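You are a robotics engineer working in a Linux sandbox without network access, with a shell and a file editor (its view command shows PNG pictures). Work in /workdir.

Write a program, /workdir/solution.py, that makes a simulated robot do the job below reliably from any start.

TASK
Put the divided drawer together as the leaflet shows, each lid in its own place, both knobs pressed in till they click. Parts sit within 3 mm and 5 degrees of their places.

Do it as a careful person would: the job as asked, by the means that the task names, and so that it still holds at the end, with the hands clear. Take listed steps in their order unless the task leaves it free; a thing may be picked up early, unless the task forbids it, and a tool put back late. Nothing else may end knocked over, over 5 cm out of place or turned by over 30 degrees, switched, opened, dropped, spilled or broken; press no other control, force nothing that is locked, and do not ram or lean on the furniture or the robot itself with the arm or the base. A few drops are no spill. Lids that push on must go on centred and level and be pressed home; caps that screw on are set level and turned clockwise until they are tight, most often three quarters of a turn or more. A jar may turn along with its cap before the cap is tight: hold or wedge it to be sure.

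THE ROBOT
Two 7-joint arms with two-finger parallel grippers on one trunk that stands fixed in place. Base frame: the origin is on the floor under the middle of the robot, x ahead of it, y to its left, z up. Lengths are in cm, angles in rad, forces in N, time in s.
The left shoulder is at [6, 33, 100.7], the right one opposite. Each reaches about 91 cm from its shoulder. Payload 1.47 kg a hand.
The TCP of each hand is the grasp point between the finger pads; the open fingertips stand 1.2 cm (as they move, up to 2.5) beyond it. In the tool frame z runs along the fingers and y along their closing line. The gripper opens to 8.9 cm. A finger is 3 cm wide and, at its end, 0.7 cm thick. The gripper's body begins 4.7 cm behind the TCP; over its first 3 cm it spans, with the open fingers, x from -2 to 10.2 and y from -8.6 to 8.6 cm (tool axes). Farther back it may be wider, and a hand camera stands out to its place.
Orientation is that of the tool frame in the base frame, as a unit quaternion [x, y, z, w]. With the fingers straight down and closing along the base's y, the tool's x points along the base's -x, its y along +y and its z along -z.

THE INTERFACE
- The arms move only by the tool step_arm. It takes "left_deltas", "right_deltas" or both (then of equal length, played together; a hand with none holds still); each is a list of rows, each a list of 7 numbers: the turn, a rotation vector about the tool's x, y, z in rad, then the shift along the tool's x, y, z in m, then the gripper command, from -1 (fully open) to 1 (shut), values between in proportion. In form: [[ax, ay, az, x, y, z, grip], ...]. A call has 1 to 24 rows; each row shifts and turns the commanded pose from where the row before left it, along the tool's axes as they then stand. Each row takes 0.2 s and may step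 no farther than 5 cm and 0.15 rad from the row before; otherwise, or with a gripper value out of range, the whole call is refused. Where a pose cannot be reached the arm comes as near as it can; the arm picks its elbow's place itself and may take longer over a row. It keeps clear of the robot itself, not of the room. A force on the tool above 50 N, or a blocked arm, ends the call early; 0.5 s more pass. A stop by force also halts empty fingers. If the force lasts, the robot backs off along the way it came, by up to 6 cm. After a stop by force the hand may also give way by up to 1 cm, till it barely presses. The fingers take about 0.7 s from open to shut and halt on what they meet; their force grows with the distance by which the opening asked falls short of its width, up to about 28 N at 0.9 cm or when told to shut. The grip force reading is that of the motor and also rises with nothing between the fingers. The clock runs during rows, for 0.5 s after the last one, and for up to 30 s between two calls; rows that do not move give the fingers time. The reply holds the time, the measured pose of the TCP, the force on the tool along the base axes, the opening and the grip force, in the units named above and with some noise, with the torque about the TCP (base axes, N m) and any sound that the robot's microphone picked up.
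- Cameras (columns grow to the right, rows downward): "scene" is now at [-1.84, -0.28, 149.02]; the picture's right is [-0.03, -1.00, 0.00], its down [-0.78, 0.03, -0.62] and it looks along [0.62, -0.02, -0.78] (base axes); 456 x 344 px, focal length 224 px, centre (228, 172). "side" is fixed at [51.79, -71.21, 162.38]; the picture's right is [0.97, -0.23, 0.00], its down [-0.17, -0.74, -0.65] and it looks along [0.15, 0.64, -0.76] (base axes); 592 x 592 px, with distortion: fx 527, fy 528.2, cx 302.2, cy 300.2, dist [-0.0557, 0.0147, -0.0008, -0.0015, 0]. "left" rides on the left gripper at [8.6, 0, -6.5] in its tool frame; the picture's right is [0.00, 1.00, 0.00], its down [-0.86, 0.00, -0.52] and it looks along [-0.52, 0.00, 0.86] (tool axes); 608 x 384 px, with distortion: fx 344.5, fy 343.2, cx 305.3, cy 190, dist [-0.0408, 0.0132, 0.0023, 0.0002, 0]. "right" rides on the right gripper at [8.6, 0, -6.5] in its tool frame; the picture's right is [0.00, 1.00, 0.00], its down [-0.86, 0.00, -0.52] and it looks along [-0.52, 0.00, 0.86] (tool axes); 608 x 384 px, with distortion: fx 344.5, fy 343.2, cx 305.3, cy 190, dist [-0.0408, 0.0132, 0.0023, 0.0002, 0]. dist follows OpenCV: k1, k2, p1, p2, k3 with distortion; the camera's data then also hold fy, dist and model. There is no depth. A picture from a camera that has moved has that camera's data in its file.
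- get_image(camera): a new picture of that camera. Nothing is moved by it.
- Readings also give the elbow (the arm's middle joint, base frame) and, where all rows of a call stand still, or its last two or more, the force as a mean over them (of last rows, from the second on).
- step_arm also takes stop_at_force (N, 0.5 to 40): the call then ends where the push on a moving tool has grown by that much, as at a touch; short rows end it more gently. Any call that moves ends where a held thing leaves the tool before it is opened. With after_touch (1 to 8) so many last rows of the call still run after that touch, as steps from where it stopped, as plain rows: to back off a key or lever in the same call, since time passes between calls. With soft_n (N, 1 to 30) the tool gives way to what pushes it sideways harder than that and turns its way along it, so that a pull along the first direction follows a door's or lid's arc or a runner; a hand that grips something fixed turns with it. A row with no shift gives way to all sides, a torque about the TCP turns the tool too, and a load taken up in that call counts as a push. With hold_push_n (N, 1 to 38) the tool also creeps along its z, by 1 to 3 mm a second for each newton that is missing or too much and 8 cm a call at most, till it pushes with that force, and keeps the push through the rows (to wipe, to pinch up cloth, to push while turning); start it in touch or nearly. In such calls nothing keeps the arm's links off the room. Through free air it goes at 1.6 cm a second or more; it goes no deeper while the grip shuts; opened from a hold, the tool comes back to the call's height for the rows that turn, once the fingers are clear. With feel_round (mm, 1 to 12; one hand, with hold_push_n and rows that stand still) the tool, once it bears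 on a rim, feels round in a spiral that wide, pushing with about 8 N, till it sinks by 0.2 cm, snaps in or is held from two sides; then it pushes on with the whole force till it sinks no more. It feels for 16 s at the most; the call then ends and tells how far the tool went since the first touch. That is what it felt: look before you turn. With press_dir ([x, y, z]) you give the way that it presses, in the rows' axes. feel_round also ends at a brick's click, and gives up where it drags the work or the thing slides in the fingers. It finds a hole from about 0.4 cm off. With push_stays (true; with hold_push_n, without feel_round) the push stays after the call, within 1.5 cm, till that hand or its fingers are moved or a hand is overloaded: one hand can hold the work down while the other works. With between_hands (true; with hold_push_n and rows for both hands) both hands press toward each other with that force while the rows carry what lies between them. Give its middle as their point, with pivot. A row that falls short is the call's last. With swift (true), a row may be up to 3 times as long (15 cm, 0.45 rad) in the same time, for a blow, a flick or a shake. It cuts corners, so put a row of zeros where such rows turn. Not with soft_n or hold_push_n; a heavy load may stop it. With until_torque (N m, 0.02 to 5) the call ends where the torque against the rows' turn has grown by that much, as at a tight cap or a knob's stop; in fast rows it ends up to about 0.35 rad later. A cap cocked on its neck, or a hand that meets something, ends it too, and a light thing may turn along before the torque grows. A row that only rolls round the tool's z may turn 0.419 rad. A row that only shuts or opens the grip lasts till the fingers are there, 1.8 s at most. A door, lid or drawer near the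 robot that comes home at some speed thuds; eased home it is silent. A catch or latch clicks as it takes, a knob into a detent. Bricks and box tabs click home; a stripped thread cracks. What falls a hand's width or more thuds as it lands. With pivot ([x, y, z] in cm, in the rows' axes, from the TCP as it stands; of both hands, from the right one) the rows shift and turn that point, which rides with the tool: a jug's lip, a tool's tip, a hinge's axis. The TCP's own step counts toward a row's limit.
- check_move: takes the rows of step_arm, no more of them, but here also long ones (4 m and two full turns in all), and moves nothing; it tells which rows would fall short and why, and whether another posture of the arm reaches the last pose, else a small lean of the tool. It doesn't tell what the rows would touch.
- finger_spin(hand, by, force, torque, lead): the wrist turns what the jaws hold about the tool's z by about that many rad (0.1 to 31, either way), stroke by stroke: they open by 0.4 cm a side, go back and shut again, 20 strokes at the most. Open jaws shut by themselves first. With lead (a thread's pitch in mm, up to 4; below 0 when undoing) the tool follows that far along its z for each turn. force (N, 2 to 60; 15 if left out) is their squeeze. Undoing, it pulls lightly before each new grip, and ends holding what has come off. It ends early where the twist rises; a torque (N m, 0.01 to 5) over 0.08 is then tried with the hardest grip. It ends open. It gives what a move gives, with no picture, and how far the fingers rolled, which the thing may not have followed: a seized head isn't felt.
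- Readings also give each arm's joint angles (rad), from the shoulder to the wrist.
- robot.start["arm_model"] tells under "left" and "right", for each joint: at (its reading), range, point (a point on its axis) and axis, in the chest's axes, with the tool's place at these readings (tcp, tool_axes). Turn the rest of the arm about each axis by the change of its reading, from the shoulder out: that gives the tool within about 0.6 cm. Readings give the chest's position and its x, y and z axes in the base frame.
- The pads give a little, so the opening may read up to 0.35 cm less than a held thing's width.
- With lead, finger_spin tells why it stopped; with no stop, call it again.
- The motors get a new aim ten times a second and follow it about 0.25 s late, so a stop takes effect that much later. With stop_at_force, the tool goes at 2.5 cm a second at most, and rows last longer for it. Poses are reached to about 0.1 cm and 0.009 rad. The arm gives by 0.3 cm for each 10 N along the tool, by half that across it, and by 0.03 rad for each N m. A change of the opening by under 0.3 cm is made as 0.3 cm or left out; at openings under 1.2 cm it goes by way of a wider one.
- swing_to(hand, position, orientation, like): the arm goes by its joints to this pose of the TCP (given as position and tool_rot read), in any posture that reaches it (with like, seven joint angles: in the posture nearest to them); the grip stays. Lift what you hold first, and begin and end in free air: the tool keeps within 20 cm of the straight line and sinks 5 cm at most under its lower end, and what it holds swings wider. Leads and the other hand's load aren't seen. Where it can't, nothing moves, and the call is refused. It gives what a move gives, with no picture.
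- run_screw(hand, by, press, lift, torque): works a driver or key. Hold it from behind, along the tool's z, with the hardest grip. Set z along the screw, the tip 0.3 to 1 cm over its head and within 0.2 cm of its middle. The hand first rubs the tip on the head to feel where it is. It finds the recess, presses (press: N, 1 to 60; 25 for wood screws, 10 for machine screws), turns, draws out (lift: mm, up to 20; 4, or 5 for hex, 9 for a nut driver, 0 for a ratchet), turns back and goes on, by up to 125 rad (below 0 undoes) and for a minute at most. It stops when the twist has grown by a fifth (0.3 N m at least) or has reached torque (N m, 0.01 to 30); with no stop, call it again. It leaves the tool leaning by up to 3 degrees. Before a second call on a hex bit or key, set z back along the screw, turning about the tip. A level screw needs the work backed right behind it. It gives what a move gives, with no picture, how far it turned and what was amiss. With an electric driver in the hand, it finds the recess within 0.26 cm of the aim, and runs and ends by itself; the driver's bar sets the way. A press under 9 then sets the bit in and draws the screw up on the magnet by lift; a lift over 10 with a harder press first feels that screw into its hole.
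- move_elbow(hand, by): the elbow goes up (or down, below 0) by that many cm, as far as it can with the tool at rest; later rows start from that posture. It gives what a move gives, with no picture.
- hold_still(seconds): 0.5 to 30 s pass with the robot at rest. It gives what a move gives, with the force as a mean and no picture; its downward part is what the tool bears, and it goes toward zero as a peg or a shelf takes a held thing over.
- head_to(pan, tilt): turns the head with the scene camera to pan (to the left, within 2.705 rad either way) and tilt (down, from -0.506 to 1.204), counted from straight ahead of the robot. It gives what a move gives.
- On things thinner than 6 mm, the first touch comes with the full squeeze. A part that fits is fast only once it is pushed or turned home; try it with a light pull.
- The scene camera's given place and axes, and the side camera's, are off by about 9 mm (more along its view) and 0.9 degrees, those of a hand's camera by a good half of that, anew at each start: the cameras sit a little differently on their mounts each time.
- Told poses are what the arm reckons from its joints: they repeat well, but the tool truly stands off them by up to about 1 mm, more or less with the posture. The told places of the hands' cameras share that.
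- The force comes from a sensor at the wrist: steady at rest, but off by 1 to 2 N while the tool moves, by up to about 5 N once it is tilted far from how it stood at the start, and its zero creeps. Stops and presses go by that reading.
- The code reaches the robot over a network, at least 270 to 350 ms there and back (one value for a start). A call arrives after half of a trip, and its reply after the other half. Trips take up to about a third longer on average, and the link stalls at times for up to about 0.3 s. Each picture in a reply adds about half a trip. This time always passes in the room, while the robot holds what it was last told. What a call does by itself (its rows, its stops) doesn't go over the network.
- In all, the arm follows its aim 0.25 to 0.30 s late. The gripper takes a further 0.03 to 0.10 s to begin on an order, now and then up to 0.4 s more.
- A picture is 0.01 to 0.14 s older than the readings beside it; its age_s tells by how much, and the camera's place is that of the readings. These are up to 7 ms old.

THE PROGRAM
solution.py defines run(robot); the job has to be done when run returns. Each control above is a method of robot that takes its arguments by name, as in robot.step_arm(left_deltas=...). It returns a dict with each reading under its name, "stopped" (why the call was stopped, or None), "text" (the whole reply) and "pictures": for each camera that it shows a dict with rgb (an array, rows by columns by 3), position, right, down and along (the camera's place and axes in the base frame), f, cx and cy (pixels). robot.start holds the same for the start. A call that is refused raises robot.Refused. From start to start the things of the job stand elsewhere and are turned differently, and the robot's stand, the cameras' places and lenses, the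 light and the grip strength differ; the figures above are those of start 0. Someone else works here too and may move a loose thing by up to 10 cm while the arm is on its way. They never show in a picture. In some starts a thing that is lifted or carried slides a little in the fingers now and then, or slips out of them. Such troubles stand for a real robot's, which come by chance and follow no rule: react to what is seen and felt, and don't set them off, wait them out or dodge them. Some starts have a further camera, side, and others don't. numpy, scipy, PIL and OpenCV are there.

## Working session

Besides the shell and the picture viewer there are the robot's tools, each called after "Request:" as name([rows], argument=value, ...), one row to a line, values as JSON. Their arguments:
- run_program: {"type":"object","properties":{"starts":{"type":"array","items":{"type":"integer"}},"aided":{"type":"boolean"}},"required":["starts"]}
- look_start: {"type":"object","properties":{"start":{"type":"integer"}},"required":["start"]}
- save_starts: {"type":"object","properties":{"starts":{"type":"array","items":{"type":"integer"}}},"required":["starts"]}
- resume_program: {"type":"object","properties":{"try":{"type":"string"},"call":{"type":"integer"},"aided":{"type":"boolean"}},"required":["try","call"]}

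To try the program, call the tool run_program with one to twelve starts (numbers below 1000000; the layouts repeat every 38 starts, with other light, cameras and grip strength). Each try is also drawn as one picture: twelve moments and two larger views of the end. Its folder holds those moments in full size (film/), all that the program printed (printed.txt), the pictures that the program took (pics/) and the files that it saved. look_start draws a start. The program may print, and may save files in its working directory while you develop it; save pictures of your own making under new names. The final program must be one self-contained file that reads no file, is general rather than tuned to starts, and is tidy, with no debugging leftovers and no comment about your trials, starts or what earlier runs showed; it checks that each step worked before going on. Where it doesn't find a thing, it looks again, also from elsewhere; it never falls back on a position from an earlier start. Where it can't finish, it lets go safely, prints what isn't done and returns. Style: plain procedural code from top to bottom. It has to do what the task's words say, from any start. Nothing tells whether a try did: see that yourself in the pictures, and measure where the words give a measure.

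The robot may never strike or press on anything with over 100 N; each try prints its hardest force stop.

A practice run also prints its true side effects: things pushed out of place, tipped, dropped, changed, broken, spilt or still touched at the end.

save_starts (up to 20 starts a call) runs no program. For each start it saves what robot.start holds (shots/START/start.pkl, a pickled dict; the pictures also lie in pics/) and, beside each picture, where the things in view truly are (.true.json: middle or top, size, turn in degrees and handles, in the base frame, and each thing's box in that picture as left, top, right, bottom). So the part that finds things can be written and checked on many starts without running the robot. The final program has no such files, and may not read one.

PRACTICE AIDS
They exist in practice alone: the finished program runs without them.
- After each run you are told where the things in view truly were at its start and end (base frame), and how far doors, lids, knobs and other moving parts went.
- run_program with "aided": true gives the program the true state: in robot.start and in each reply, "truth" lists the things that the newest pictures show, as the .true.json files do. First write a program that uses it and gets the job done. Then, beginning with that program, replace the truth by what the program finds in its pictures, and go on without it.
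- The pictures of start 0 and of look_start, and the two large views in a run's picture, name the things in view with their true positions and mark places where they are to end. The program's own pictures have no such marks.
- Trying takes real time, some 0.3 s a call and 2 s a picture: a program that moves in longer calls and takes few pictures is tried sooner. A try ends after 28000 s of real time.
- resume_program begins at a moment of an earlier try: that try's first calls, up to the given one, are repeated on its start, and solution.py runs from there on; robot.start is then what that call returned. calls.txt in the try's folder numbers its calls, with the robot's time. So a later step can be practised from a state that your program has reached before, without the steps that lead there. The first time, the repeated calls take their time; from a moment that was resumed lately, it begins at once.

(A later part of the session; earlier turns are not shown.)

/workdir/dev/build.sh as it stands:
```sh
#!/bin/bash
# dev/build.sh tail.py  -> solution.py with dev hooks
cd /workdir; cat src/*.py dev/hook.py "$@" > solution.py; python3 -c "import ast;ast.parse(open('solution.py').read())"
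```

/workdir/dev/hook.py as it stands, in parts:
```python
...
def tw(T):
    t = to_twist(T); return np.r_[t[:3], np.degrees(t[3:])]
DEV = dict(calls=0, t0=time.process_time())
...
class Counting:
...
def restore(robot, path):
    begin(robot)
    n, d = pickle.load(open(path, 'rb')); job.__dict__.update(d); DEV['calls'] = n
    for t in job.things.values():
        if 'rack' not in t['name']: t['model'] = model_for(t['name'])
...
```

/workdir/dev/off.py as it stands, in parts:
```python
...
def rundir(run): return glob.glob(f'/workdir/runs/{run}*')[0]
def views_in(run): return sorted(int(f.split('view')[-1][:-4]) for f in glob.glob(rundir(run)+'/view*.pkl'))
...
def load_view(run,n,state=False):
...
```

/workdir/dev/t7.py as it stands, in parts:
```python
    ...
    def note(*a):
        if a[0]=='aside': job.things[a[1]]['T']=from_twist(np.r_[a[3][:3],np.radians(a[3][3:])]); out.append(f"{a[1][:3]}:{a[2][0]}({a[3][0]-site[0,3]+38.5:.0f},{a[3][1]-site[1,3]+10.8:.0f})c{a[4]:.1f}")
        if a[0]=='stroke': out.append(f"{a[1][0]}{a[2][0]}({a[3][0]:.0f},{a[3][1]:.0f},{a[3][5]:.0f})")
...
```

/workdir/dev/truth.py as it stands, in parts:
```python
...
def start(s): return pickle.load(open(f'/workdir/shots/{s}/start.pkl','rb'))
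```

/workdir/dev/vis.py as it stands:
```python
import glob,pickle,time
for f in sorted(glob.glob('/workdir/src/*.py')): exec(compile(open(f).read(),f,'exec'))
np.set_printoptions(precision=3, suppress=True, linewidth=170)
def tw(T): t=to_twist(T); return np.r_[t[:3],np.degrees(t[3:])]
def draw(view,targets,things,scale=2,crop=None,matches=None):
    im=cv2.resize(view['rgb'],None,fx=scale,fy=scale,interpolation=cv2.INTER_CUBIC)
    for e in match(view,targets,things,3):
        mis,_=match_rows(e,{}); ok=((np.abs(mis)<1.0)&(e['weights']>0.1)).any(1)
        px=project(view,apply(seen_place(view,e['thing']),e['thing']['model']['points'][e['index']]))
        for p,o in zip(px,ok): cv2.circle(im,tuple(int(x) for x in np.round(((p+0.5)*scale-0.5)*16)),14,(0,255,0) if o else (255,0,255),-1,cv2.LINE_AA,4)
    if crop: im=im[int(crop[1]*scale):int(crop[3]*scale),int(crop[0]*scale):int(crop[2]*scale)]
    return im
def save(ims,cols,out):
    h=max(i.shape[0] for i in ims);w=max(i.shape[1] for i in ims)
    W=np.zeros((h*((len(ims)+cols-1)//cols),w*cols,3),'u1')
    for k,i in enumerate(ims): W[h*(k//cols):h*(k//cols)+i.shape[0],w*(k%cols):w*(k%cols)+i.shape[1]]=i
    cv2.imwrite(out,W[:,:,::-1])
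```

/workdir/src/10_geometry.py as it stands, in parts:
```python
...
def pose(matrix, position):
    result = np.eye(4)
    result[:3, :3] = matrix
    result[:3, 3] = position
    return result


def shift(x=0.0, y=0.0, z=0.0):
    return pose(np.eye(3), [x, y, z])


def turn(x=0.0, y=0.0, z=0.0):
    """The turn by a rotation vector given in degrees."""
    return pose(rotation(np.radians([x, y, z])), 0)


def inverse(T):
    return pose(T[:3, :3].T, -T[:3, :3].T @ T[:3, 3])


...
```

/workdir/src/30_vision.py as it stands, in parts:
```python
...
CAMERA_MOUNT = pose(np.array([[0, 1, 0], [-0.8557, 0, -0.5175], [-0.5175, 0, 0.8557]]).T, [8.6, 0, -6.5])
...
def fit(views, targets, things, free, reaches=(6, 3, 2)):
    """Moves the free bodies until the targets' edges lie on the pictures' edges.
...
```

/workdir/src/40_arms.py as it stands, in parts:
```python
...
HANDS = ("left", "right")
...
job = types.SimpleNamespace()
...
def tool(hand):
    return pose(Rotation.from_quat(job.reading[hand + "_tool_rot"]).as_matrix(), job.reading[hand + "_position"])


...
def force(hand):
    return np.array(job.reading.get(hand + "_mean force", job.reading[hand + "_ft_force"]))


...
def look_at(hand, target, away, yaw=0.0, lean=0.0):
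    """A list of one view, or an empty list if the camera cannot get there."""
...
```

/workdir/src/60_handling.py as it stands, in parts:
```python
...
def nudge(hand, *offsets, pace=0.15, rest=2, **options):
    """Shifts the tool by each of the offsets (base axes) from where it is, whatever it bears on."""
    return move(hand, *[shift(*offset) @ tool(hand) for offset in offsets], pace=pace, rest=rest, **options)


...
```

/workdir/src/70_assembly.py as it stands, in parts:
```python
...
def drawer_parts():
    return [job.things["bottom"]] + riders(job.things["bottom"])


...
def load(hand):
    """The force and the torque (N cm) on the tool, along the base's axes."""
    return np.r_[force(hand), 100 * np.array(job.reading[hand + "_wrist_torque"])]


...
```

View /workdir/v/a.png

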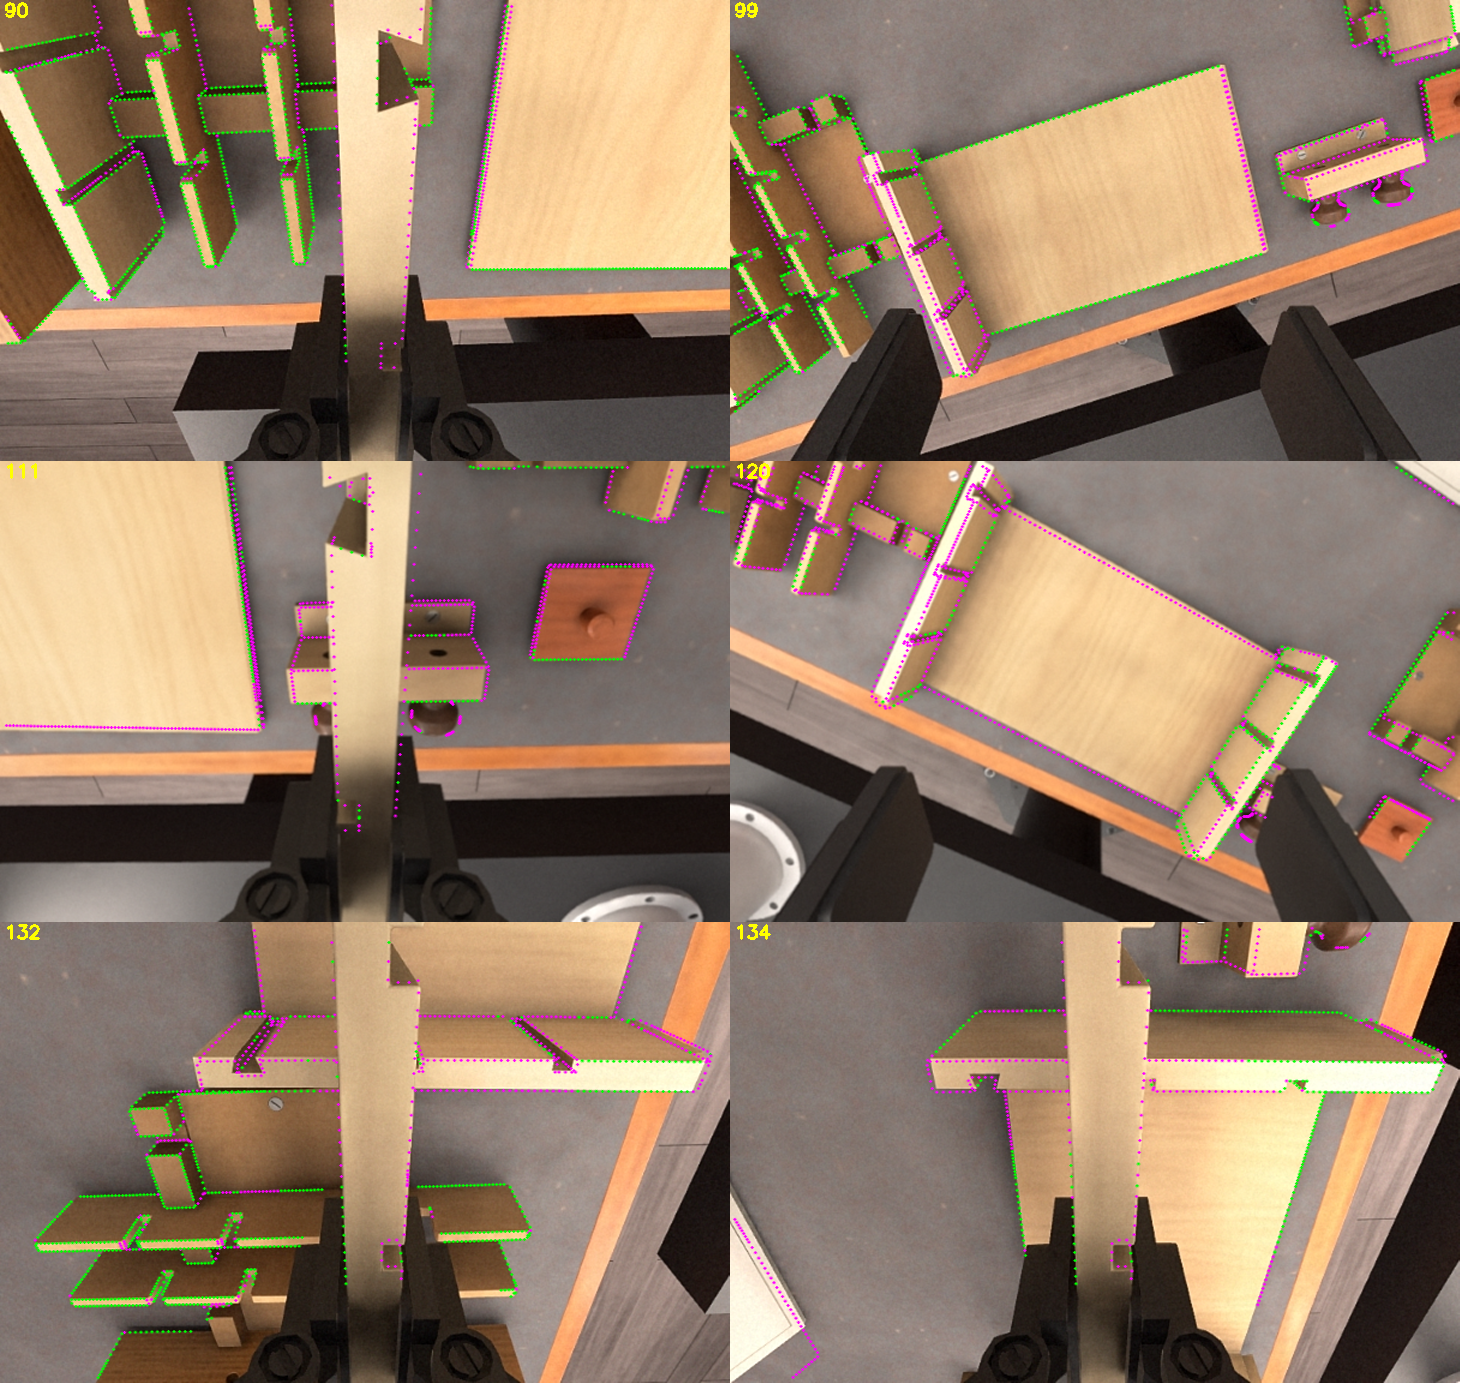

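View /workdir/runs/012_start20/film.png

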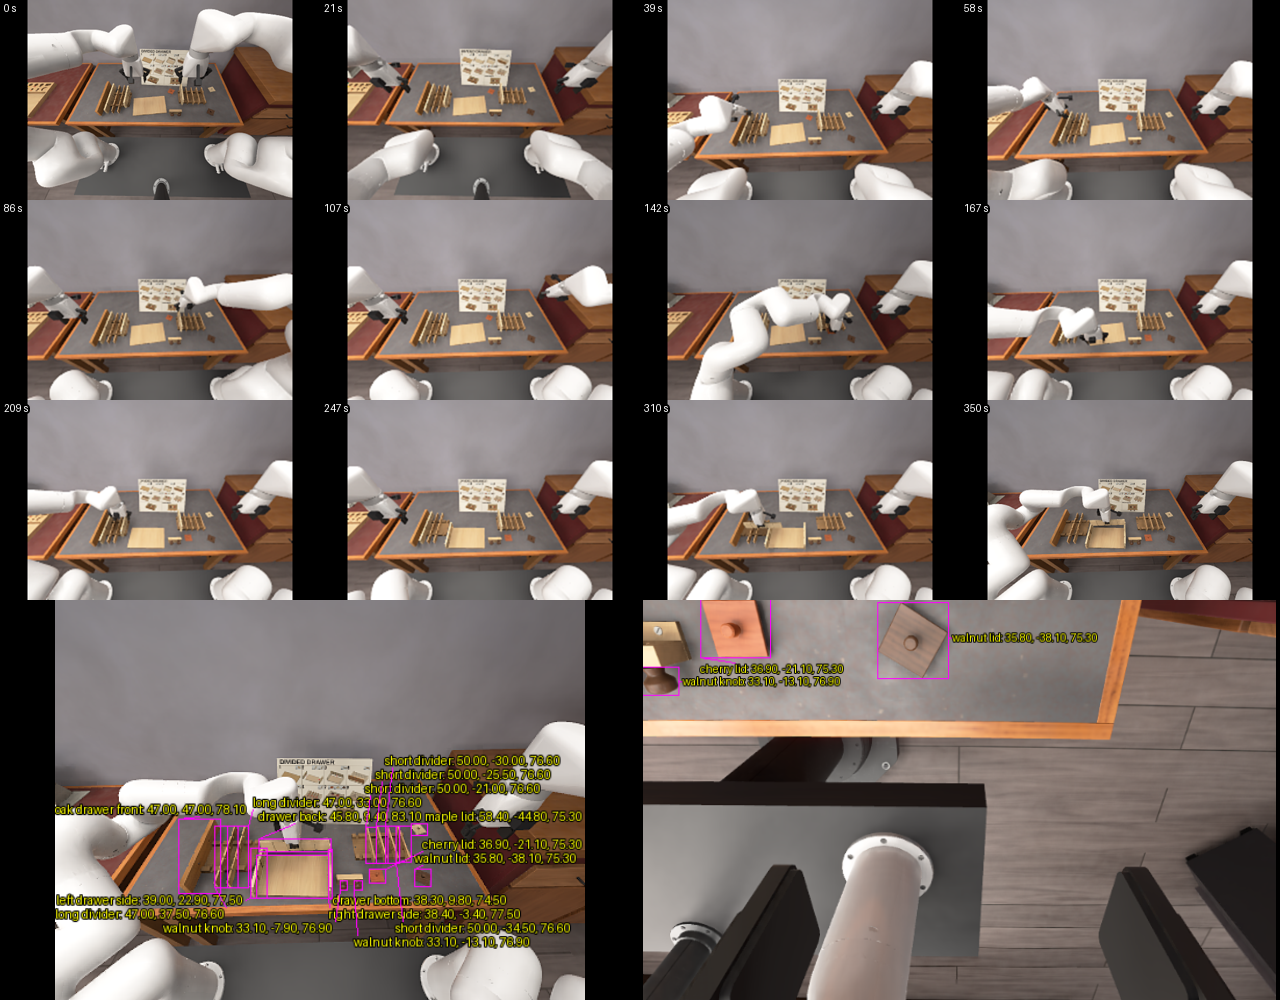

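```bash
cd /workdir; cat > dev/r5.py <<'EOF'
def run(robot):
    restore(Counting(robot), '/workdir/runs/012_start20/ck_s1.pkl')
    DEV['calls'] = 136
    job.grips['left'] = 1.0
    h = 'left'
    z0 = tool(h)
    def st(tag): note(tag, (tool(h) - z0)[:3, 3], load(h))
    st('start')
    for i in range(8):
        nudge(h, [0, 0, -0.15]); st('down')
        if force(h)[2] > 22: break
    print(job.reading['text'])
    for i in range(3):
        nudge(h, [0, 0.2, 0], [0, -0.2, 0], [0, 0, 0], pace=0.07); st('wiggle y')
    for i in range(3):
        nudge(h, [0, 0, -0.2]); st('down')
        if force(h)[2] > 25: break
    job.robot.get_image(camera='right')
EOF
dev/build.sh dev/r5.py; python3 - <<'EOF'
import json
T=json.load(open('/workdir/shots/20/pics/000_scene.true.json')) if False else None
import glob
f=glob.glob('/workdir/shots/20/**/*scene*.true.json',recursive=True)[0]
for t in (lambda d:d if isinstance(d,list) else d.get('things',d))(json.load(open(f))): print(t)
EOF
```

```text
{'name': 'drawer bottom', 'centre': [41.6, 9.8, 74.5], 'size': [26.3, 16.1, 1.0], 'yaw': 96.0, 'tilt': 0, 'foot_top_z': [74.0, 75.0], 'box': [181, 165, 240, 200]}
{'name': 'left drawer side', 'centre': [47.7, 28.5, 78.1], 'size': [1.1, 18.2, 7.0], 'yaw': -90.0, 'tilt': 0, 'foot_top_z': [74.6, 81.6], 'box': [165, 147, 177, 185]}
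{'name': 'right drawer side', 'centre': [50.7, -16.5, 78.1], 'size': [1.1, 18.2, 7.0], 'yaw': -90.0, 'tilt': 0, 'foot_top_z': [74.6, 81.6], 'box': [261, 144, 269, 180]}
{'name': 'drawer back', 'centre': [47.0, 42.0, 77.6], 'size': [26.4, 1.1, 6.0], 'yaw': 0.0, 'tilt': 0, 'foot_top_z': [74.6, 80.6], 'box': [131, 143, 153, 195]}
{'name': 'oak drawer front', 'centre': [47.0, 47.0, 78.1], 'size': [29.8, 7.0, 1.8], 'yaw': 0.0, 'tilt': 90, 'foot_top_z': [74.6, 81.6], 'box': [116, 140, 145, 199]}
{'name': 'long divider', 'centre': [47.0, 37.5, 76.6], 'size': [26.1, 0.6, 4.0], 'yaw': 0.0, 'tilt': 0, 'foot_top_z': [74.6, 78.6], 'box': [144, 147, 161, 195]}
{'name': 'long divider', 'centre': [47.0, 33.0, 76.6], 'size': [26.1, 0.6, 4.0], 'yaw': 0.0, 'tilt': 0, 'foot_top_z': [74.6, 78.6], 'box': [154, 147, 170, 195]}
{'name': 'short divider', 'centre': [50.0, -21.0, 76.6], 'size': [15.7, 0.6, 4.0], 'yaw': 0.0, 'tilt': 0, 'foot_top_z': [74.6, 78.6], 'box': [271, 150, 277, 180]}
{'name': 'short divider', 'centre': [50.0, -25.5, 76.6], 'size': [15.7, 0.6, 4.0], 'yaw': 0.0, 'tilt': 0, 'foot_top_z': [74.6, 78.6], 'box': [279, 150, 287, 180]}
{'name': 'short divider', 'centre': [50.0, -30.0, 76.6], 'size': [15.7, 0.6, 4.0], 'yaw': 0.0, 'tilt': 0, 'foot_top_z': [74.6, 78.6], 'box': [288, 150, 297, 180]}
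{'name': 'short divider', 'centre': [50.0, -34.5, 76.6], 'size': [15.7, 0.6, 4.0], 'yaw': 0.0, 'tilt': 0, 'foot_top_z': [74.6, 78.6], 'box': [296, 150, 307, 180]}
{'name': 'walnut lid', 'centre': [35.8, -38.1, 75.3], 'size': [5.1, 5.1, 2.6], 'yaw': 59.0, 'tilt': 0, 'foot_top_z': [74.0, 76.6], 'box': [308, 186, 322, 199]}
{'name': 'maple lid', 'centre': [58.4, -44.8, 75.3], 'size': [5.1, 5.1, 2.6], 'yaw': -165.0, 'tilt': 0, 'foot_top_z': [74.0, 76.6], 'box': [310, 149, 324, 159]}
{'name': 'cherry lid', 'centre': [56.1, -8.4, 75.3], 'size': [5.1, 5.1, 2.6], 'yaw': 150.0, 'tilt': 0, 'foot_top_z': [74.0, 76.6], 'box': [241, 152, 254, 162]}
{'name': 'walnut knob', 'centre': [33.1, -7.9, 76.9], 'size': [2.6, 2.6, 3.7], 'yaw': -90.0, 'tilt': 96, 'foot_top_z': [75.3, 78.4], 'box': [246, 193, 252, 200]}
{'name': 'walnut knob', 'centre': [33.1, -13.1, 76.9], 'size': [2.6, 2.6, 3.7], 'yaw': -90.0, 'tilt': 96, 'foot_top_z': [75.3, 78.4], 'box': [258, 193, 264, 200]}
```

Request:
resume_program(try="012_start20", call=136)

```text
start 20: the program ran to its end; ended at 349 s after 15 calls; force stops 0; side effects: drawer back is still touched; picture: runs/013_start20/film.png
truly, at the start (base frame, cm): drawer bottom middle [41.6, 9.8, 74.5], turned 96.0 degrees; left drawer side middle [47.7, 28.5, 78.1], turned -90.0 degrees; right drawer side middle [50.7, -16.5, 78.1], turned -90.0 degrees; drawer back middle [47.0, 42.0, 77.6], turned 0.0 degrees; oak drawer front middle [47.0, 47.0, 78.1], turned 0.0 degrees; long divider middle [47.0, 37.5, 76.6], turned 0.0 degrees; long divider middle [47.0, 33.0, 76.6], turned 0.0 degrees; short divider middle [50.0, -21.0, 76.6], turned 0.0 degrees; short divider middle [50.0, -25.5, 76.6], turned 0.0 degrees; short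 divider middle [50.0, -30.0, 76.6], turned 0.0 degrees; short divider middle [50.0, -34.5, 76.6], turned 0.0 degrees; walnut lid middle [35.8, -38.1, 75.3], turned 59.0 degrees; maple lid middle [58.4, -44.8, 75.3], turned -165.0 degrees; cherry lid middle [56.1, -8.4, 75.3], turned 150.0 degrees; walnut knob middle [33.1, -7.9, 76.9], turned -90.0 degrees; walnut knob middle [33.1, -13.1, 76.9], turned -90.0 degrees
truly, at the end (base frame, cm): drawer bottom middle [38.3, 9.8, 74.5], turned 87.0 degrees; left drawer side middle [39.0, 22.9, 77.5], turned -93.0 degrees; right drawer side middle [37.9, -3.4, 77.5], turned -92.0 degrees; drawer back middle [45.8, 9.4, 82.9], turned -93.0 degrees; oak drawer front middle [47.0, 47.0, 78.1], turned 0.0 degrees; long divider middle [47.0, 37.5, 76.6], turned 0.0 degrees; long divider middle [47.0, 33.0, 76.6], turned 0.0 degrees; short divider middle [50.0, -21.0, 76.6], turned 0.0 degrees; short divider middle [50.0, -25.5, 76.6], turned 0.0 degrees; short divider middle [50.0, -30.0, 76.6], turned 0.0 degrees; short divider middle [50.0, -34.5, 76.6], turned 0.0 degrees; walnut lid middle [35.8, -38.1, 75.3], turned 59.0 degrees; maple lid middle [58.4, -44.8, 75.3], turned -165.0 degrees; cherry lid middle [36.9, -21.1, 75.3], turned 90.0 degrees; walnut knob middle [33.1, -7.9, 76.9], turned -90.0 degrees; walnut knob middle [33.1, -13.1, 76.9], turned -90.0 degrees
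time_s: 332.3
left_position: [45.71, 9.29, 85.22]
left_tool_rot: [-0.692, 0.722, -0.008, -0.007]
left_ft_force: [-2.9, 3.6, 18.8]
left_mean force: [-3.19, 3.49, 18.77]
left_wrist_torque: [-0.04, 0.09, -0.02]
left_gripper_width: 1.09
left_grasp_force: 28.4
left_joint angles: [2.332, -1.035, -1.56, 2.152, -1.1, 1.274, -0.335]
left_elbow: [27.2, 47.59, 115.69]
right_position: [32.03, -42.88, 105.93]
right_tool_rot: [1.0, 0.001, 0.002, -0.001]
right_ft_force: [-0.4, 0.2, 0.8]
right_mean force: [-0.5, 0.12, 0.85]
right_wrist_torque: [-0.04, -0.09, 0.0]
right_gripper_width: 8.85
right_grasp_force: 0.1
right_joint angles: [0.688, -0.967, -0.632, 2.334, -0.51, 1.656, 0.243]
right_elbow: [-8.8, -49.2, 120.8]
left joints allow a turn about the tool's z of: [2.793, -3.84]
chest position: [-0.04, 0.01, 100.7]
chest axes: [[1.0, 0.0, 0.0004], [0.0, 1.0, 0.0], [-0.0004, 0.0, 1.0]]
head pan, tilt: [-0.002, 0.752]
```

```bash
cd /workdir; cat runs/013_start20/log.txt; ls runs/013_start20/pics
```

```text
[136] start [0. 0. 0.] [ -0.6   1.2   0.6 -34.   -2.    0. ]
[137] down [ 0.   -0.02  0.  ] [ -0.98   1.3    2.27 -27.    -3.    -1.  ]
[138] down [ 0.   -0.05  0.  ] [ -1.41   1.6    4.34 -24.    -2.    -2.  ]
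[139] down [ 0.02 -0.06  0.  ] [ -2.07   1.98   8.01 -20.     6.     1.  ]
[140] down [ 0.02 -0.05 -0.02] [ -2.4    2.03   9.8  -23.     8.     0.  ]
[141] down [ 0.03 -0.11 -0.04] [ -3.06   2.8   11.87 -15.     8.     1.  ]
[142] down [ 0.03 -0.13 -0.06] [ -3.38   3.03  13.65 -15.     6.     0.  ]
[143] down [ 0.05 -0.15 -0.08] [ -3.91   3.58  15.59 -12.    12.    -1.  ]
[144] down [ 0.04 -0.13 -0.11] [-3.19  3.49 18.77 -4.    9.   -2.  ]
[145] wiggle y [ 0.07 -0.11 -0.19] [-2.43  3.3  17.01  6.    9.   -4.  ]
[146] wiggle y [ 0.09 -0.1  -0.24] [-2.33  4.11 15.46  5.    7.   -6.  ]
[147] wiggle y [ 0.09 -0.05 -0.29] [-2.25  4.16 15.55  7.    5.   -6.  ]
[148] down [ 0.1  -0.07 -0.31] [-3.31  6.26 19.66 10.   10.   -7.  ]
[149] down [ 0.09 -0.07 -0.38] [-3.51  5.69 21.02 17.    9.   -6.  ]
[150] down [ 0.12 -0.09 -0.53] [-3.31  5.58 20.79  7.   11.   -6.  ]
188_right.json
188_right.png
```

```bash
cd /workdir; cat > dev/r5.py <<'EOF'
def run(robot):
    restore(Counting(robot), '/workdir/runs/012_start20/ck_s1.pkl')
    DEV['calls'] = 136
    job.grips['left'] = 1.0
    job.busy = 'right'
    look_at('right', [46, -3.5, 81], 16, 90, 25)
    look_at('right', [46, -3.5, 78], 18, 30, 25)
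    look_at('right', [42, 5, 78], 30, 45, 40)
EOF
dev/build.sh dev/r5.py
```

```text
(no output)
```

Request:
resume_program(try="012_start20", call=136)

```text
start 20: the program ran to its end; ended at 331 s after 6 calls; force stops 0; side effects: drawer back is still touched; picture: runs/014_start20/film.png
truly, at the start (base frame, cm): drawer bottom middle [41.6, 9.8, 74.5], turned 96.0 degrees; left drawer side middle [47.7, 28.5, 78.1], turned -90.0 degrees; right drawer side middle [50.7, -16.5, 78.1], turned -90.0 degrees; drawer back middle [47.0, 42.0, 77.6], turned 0.0 degrees; oak drawer front middle [47.0, 47.0, 78.1], turned 0.0 degrees; long divider middle [47.0, 37.5, 76.6], turned 0.0 degrees; long divider middle [47.0, 33.0, 76.6], turned 0.0 degrees; short divider middle [50.0, -21.0, 76.6], turned 0.0 degrees; short divider middle [50.0, -25.5, 76.6], turned 0.0 degrees; short divider middle [50.0, -30.0, 76.6], turned 0.0 degrees; short divider middle [50.0, -34.5, 76.6], turned 0.0 degrees; walnut lid middle [35.8, -38.1, 75.3], turned 59.0 degrees; maple lid middle [58.4, -44.8, 75.3], turned -165.0 degrees; cherry lid middle [56.1, -8.4, 75.3], turned 150.0 degrees; walnut knob middle [33.1, -7.9, 76.9], turned -90.0 degrees; walnut knob middle [33.1, -13.1, 76.9], turned -90.0 degrees
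truly, at the end (base frame, cm): drawer bottom middle [38.3, 9.9, 74.5], turned 88.0 degrees; left drawer side middle [38.9, 23.0, 77.5], turned -92.0 degrees; right drawer side middle [37.8, -3.3, 77.5], turned -92.0 degrees; drawer back middle [45.7, 9.4, 83.2], turned -92.0 degrees; oak drawer front middle [47.0, 47.0, 78.1], turned 0.0 degrees; long divider middle [47.0, 37.5, 76.6], turned 0.0 degrees; long divider middle [47.0, 33.0, 76.6], turned 0.0 degrees; short divider middle [50.0, -21.0, 76.6], turned 0.0 degrees; short divider middle [50.0, -25.5, 76.6], turned 0.0 degrees; short divider middle [50.0, -30.0, 76.6], turned 0.0 degrees; short divider middle [50.0, -34.5, 76.6], turned 0.0 degrees; walnut lid middle [35.8, -38.1, 75.3], turned 59.0 degrees; maple lid middle [58.4, -44.8, 75.3], turned -165.0 degrees; cherry lid middle [36.9, -21.1, 75.3], turned 90.0 degrees; walnut knob middle [33.1, -7.9, 76.9], turned -90.0 degrees; walnut knob middle [33.1, -13.1, 76.9], turned -90.0 degrees
```

```bash
cd /workdir; ls runs/014_start20/pics; python3 - <<'EOF'
import glob,cv2,numpy as np
fs=sorted(glob.glob('/workdir/runs/014_start20/pics/*_right.png'))
ims=[cv2.resize(cv2.imread(f),None,fx=1.25,fy=1.25,interpolation=cv2.INTER_CUBIC) for f in fs]
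while len(ims)<4: ims.append(ims[0]*0)
cv2.imwrite('/workdir/v/a.png',np.vstack([np.hstack(ims[:2]),np.hstack(ims[2:4])]))
EOF
```

```text
174_right.json
174_right.png
176_right.json
176_right.png
178_right.json
178_right.png
```

View /workdir/v/a.png

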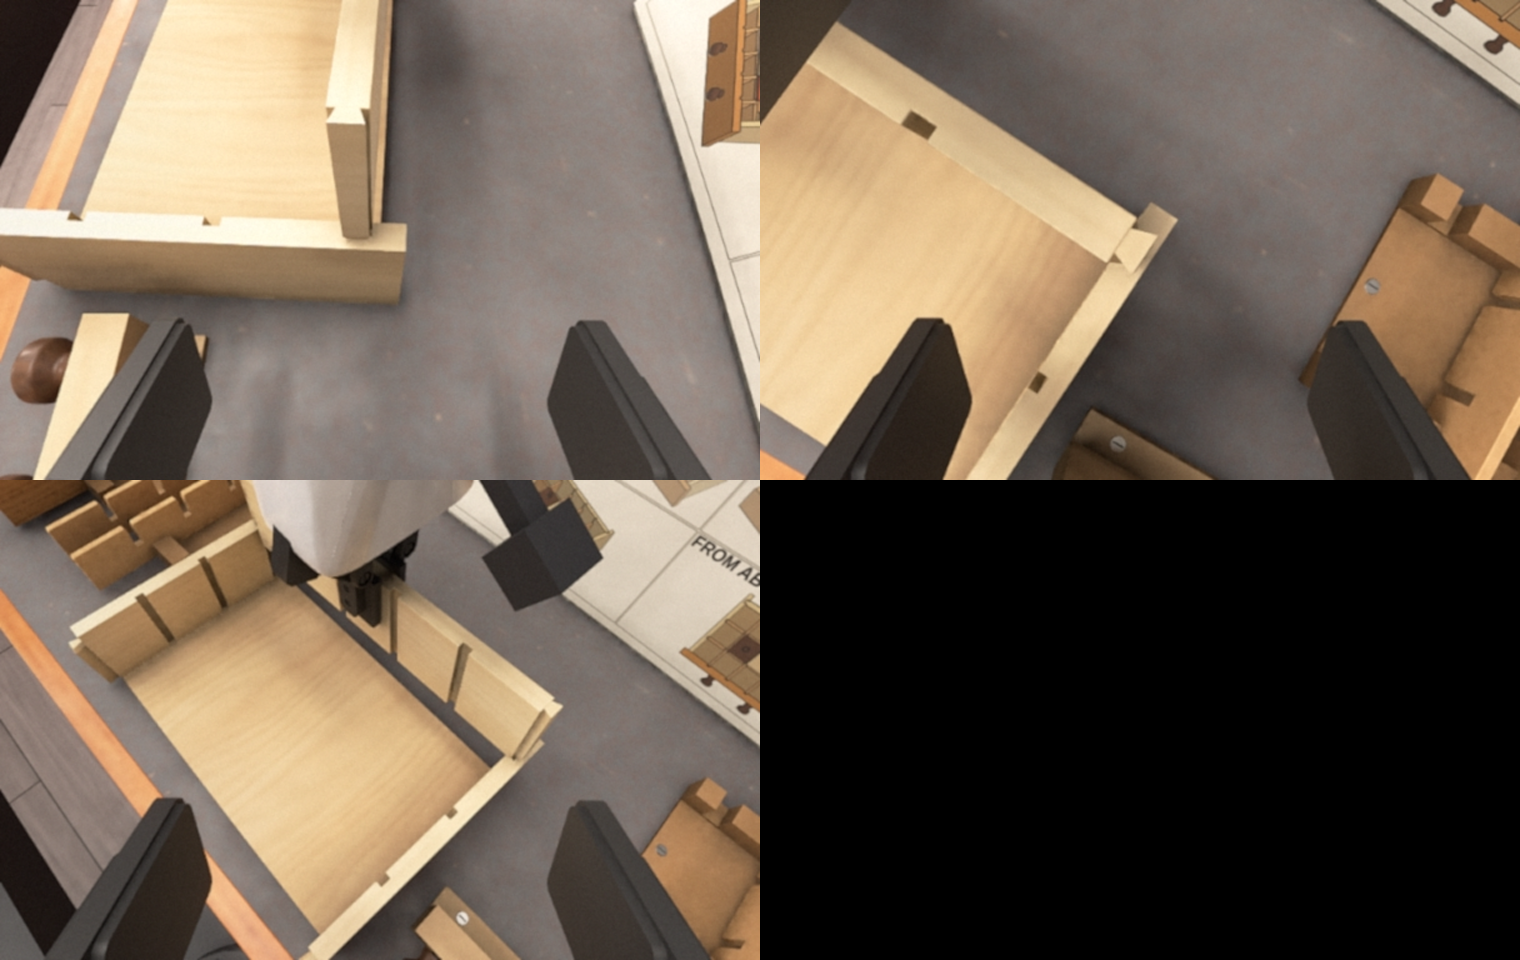

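```bash
cd /workdir; grep -h "mount" runs/0*/log.txt | cut -c1-170; python3 - <<'EOF'
exec(open('/workdir/dev/off.py').read())
for h in HANDS:
    M=[]
    for n in views_in('012'):
        d=pickle.load(open(rundir('012')+f'/view{n:03d}.pkl','rb'))
        if d['hand']==h: M.append(tw(inverse(CAMERA_MOUNT)@inverse(d['hands'][h])@d['told']))
    print(h,np.mean(M,0),np.std(M,0))
print(open(glob.glob(rundir('014')+'/pics/174_right.json')[0]).read())
EOF
```

```text
[22] mount left [-0.003  0.634 -0.391 -0.09   0.167  0.273] [0.023 0.023 0.042 0.031 0.032 0.086] [46.954 38.003 73.982 -0.018  0.     0.013]
[33] mount right [ 0.202  0.266 -0.782  0.291  0.166 -0.307] [0.029 0.028 0.042 0.044 0.048 0.117] [ 50.016 -25.528  74.022  -0.005  -0.023   0.37 ]
[22] mount left [-0.004  1.054 -0.597  0.009  0.006 -0.048] [0.026 0.027 0.046 0.039 0.043 0.121] [77.106 47.967 73.932  0.066  0.071  0.173]
[33] mount right [-0.581 -0.38  -0.353  0.162 -0.432 -0.435] [0.03  0.03  0.043 0.046 0.049 0.118] [ 75.066 -15.519  74.013   0.064  -0.06    0.509]
[22] mount left [-0.162  0.237  0.182 -0.156  0.249  0.312] [0.023 0.023 0.042 0.031 0.033 0.09 ] [47.036 37.9   73.971 -0.097 -0.02   0.098]
[33] mount right [-0.092  0.376  0.401  0.471  0.378 -0.875] [0.029 0.028 0.043 0.044 0.048 0.119] [ 49.972 -25.528  74.034  -0.049  -0.026   0.468]
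[26] mount left [-0.161  0.25   0.192 -0.151  0.233  0.334] [0.023 0.023 0.042 0.031 0.032 0.086] [47.017 37.906 73.973 -0.095 -0.001  0.064]
[37] mount right [-0.099  0.384  0.41   0.468  0.377 -0.855] [0.029 0.028 0.043 0.044 0.048 0.119] [ 49.962 -25.52   74.017  -0.044  -0.02    0.449]
left [ 0. -0. -0.  0.  0.  0.] [0. 0. 0. 0. 0. 0.]
right [ 0. -0. -0. -0.  0.  0.] [0. 0. 0. 0. 0. 0.]
{"position": [45.97, -10.19, 95.69], "right": [1.0, -0.0008, -0.0029], "down": [-0.0019, -0.9068, -0.4214], "along": [-0.0023, 0.4214, -0.9068], "f": 344.5, "cx": 305.3, "cy": 190.0, "fy": 343.2, "dist": [-0.0408, 0.0132, 0.0023, 0.0002, 0], "model": "radial", "age_s": 0.045}
```

```bash
cd /workdir; python3 - <<'EOF'
exec(open('/workdir/dev/off.py').read())
for h in HANDS:
    M=[]
    for s in range(38):
        d=pickle.load(open(f'/workdir/shots/{s}/start.pkl','rb')); job.reading=d; p=d['pictures'][h]
        told=pose(Rotation.from_matrix(np.array([p['right'],p['down'],p['along']]).T).as_matrix(),p['position'])
        M.append(tw(inverse(tool(h))@told@inverse(CAMERA_MOUNT)))
    print(h,np.mean(M,0),np.std(M,0))
# fit the jam pictures
n,d=pickle.load(open('runs/012_start20/ck_s1.pkl','rb')); job.__dict__.update(d)
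views=[load_view('014',n) for n in views_in('014')]
B=job.things['bottom']; b=job.things['back']; b['parent']=B; b['home']=shift(7.5,0,1)@turn(z=90); b['T']=shift(z=5.2)@b['home']
job.mounts['right']['T']=job.mounts['right']['T']@turn(z=0.0)
P=drawer_parts()
fit(views,P,P,[(B,[.5,.5,.2,.3,.3,1.5])]+[(p,[.3,.3,.3,1,1,1]) for p in P[1:]]+[(v['error'],[.05]*6) for v in views],(9,6,4,3,2,2))
for p in P: print(p['name'],tw(inverse(p['home'])@p['T']),p['spread'],round(p['support'],2))
save([draw(v,P,P,1.25) for v in views],2,'v/a.png')
EOF
```

```text
left [ 0.05   0.027  0.052 -0.011  0.03  -0.   ] [0.064 0.043 0.035 0.052 0.057 0.051]
right [ 0.026 -0.011 -0.124 -0.011  0.027 -0.006] [0.03  0.031 0.027 0.05  0.067 0.06 ]
bottom [38.18   9.176 74.054  0.057  0.05  -1.974] [0.033 0.033 0.035 0.113 0.153 0.056] 0.83
left side [-0.078  0.652 -0.122  2.202 -0.439 -0.166] [0.023 0.048 0.059 0.416 0.251 0.22 ] 0.83
back [ 0.32   0.136  5.153 -0.316  4.008 -0.194] [0.018 0.02  0.036 0.166 0.132 0.06 ] 0.67
right side [-0.115  0.818 -0.002  0.725 -0.275  0.024] [0.017 0.016 0.028 0.159 0.179 0.061] 0.92
```

View /workdir/v/a.png

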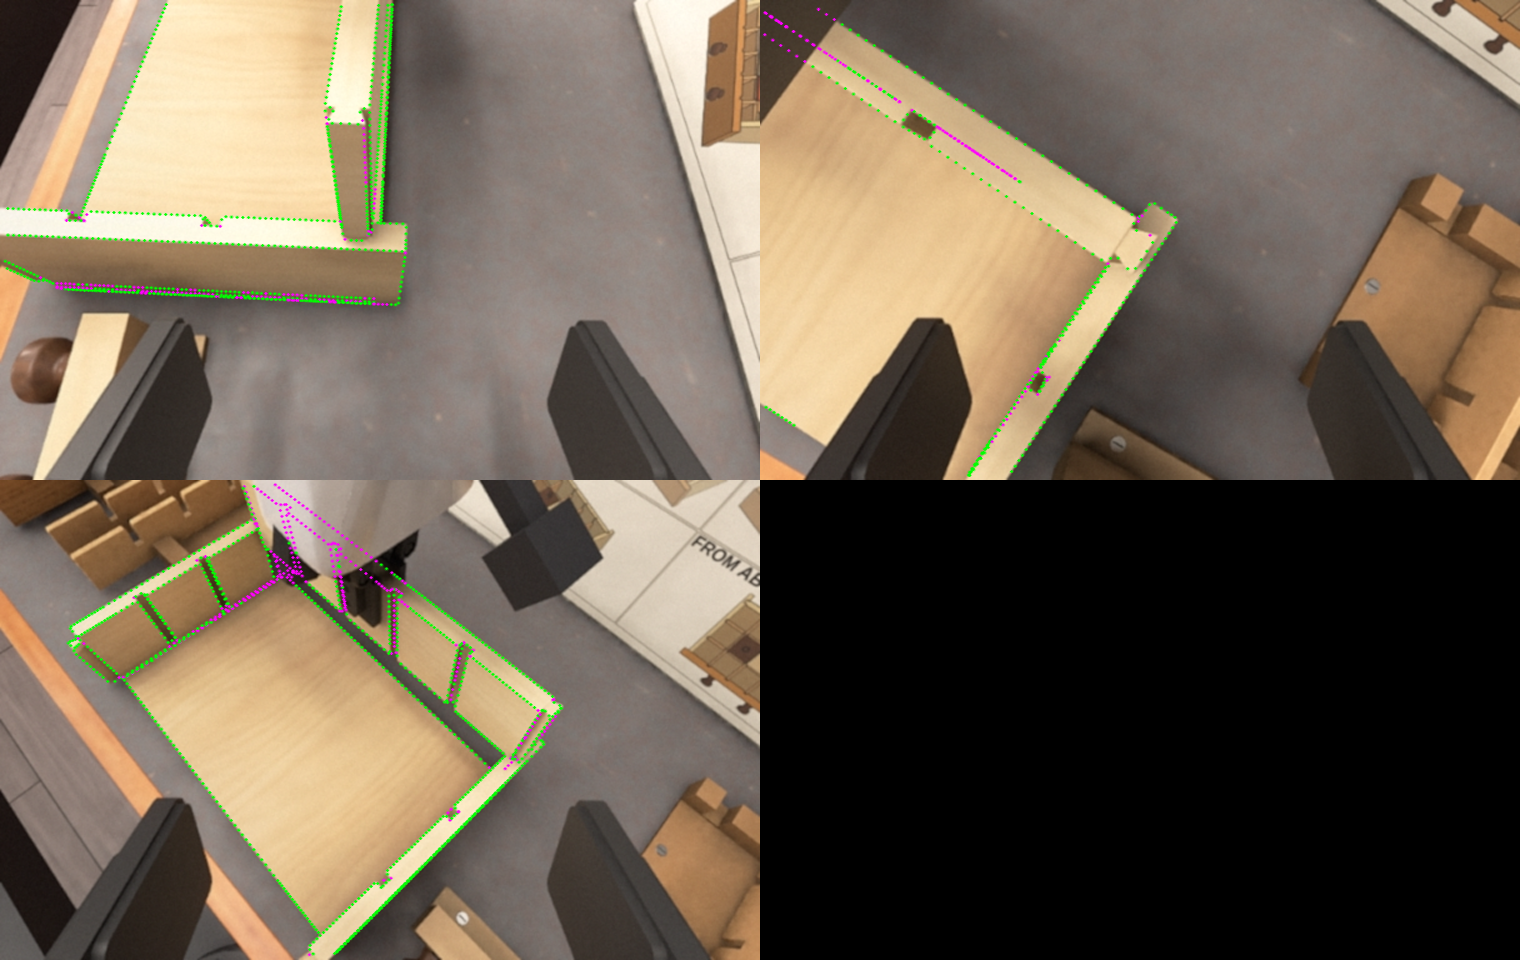

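```bash
cd /workdir; python3 - <<'EOF'
import glob,cv2,numpy as np
fs=sorted(glob.glob('/workdir/runs/014_start20/pics/*_right.png'))
def crop(f,x,y,w=90,h=90,s=5): return cv2.resize(cv2.imread(f)[y-h//2:y+h//2,x-w//2:x+w//2],None,fx=s,fy=s,interpolation=cv2.INTER_CUBIC)
cv2.imwrite('/workdir/v/a.png',np.hstack([crop(fs[0],287,170),crop(fs[2],420,200),crop(fs[1],303,190)]))
EOF
ls runs/006_start20/*.pkl | head -40
```

```text
runs/006_start20/b1.pkl
runs/006_start20/b2.pkl
runs/006_start20/back_end.pkl
runs/006_start20/back_grasp.pkl
runs/006_start20/back_held.pkl
runs/006_start20/back_in.pkl
runs/006_start20/front_grasp.pkl
runs/006_start20/front_held.pkl
runs/006_start20/front_in.pkl
runs/006_start20/front_out.pkl
runs/006_start20/front_under.pkl
runs/006_start20/knob_end.pkl
runs/006_start20/knob_grasp.pkl
runs/006_start20/knob_held.pkl
runs/006_start20/lid_grasp.pkl
runs/006_start20/lid_held.pkl
runs/006_start20/lid_side.pkl
runs/006_start20/long_end.pkl
runs/006_start20/long_grasp.pkl
runs/006_start20/long_held.pkl
runs/006_start20/long_in.pkl
runs/006_start20/short_end.pkl
runs/006_start20/short_grasp.pkl
runs/006_start20/short_held.pkl
runs/006_start20/short_in.pkl
runs/006_start20/side_end_rear.pkl
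runs/006_start20/side_end_tail.pkl
runs/006_start20/side_grasp.pkl
runs/006_start20/side_held.pkl
runs/006_start20/side_in_rear.pkl
runs/006_start20/side_in_tail.pkl
runs/006_start20/side_under_rear.pkl
runs/006_start20/side_under_tail.pkl
```

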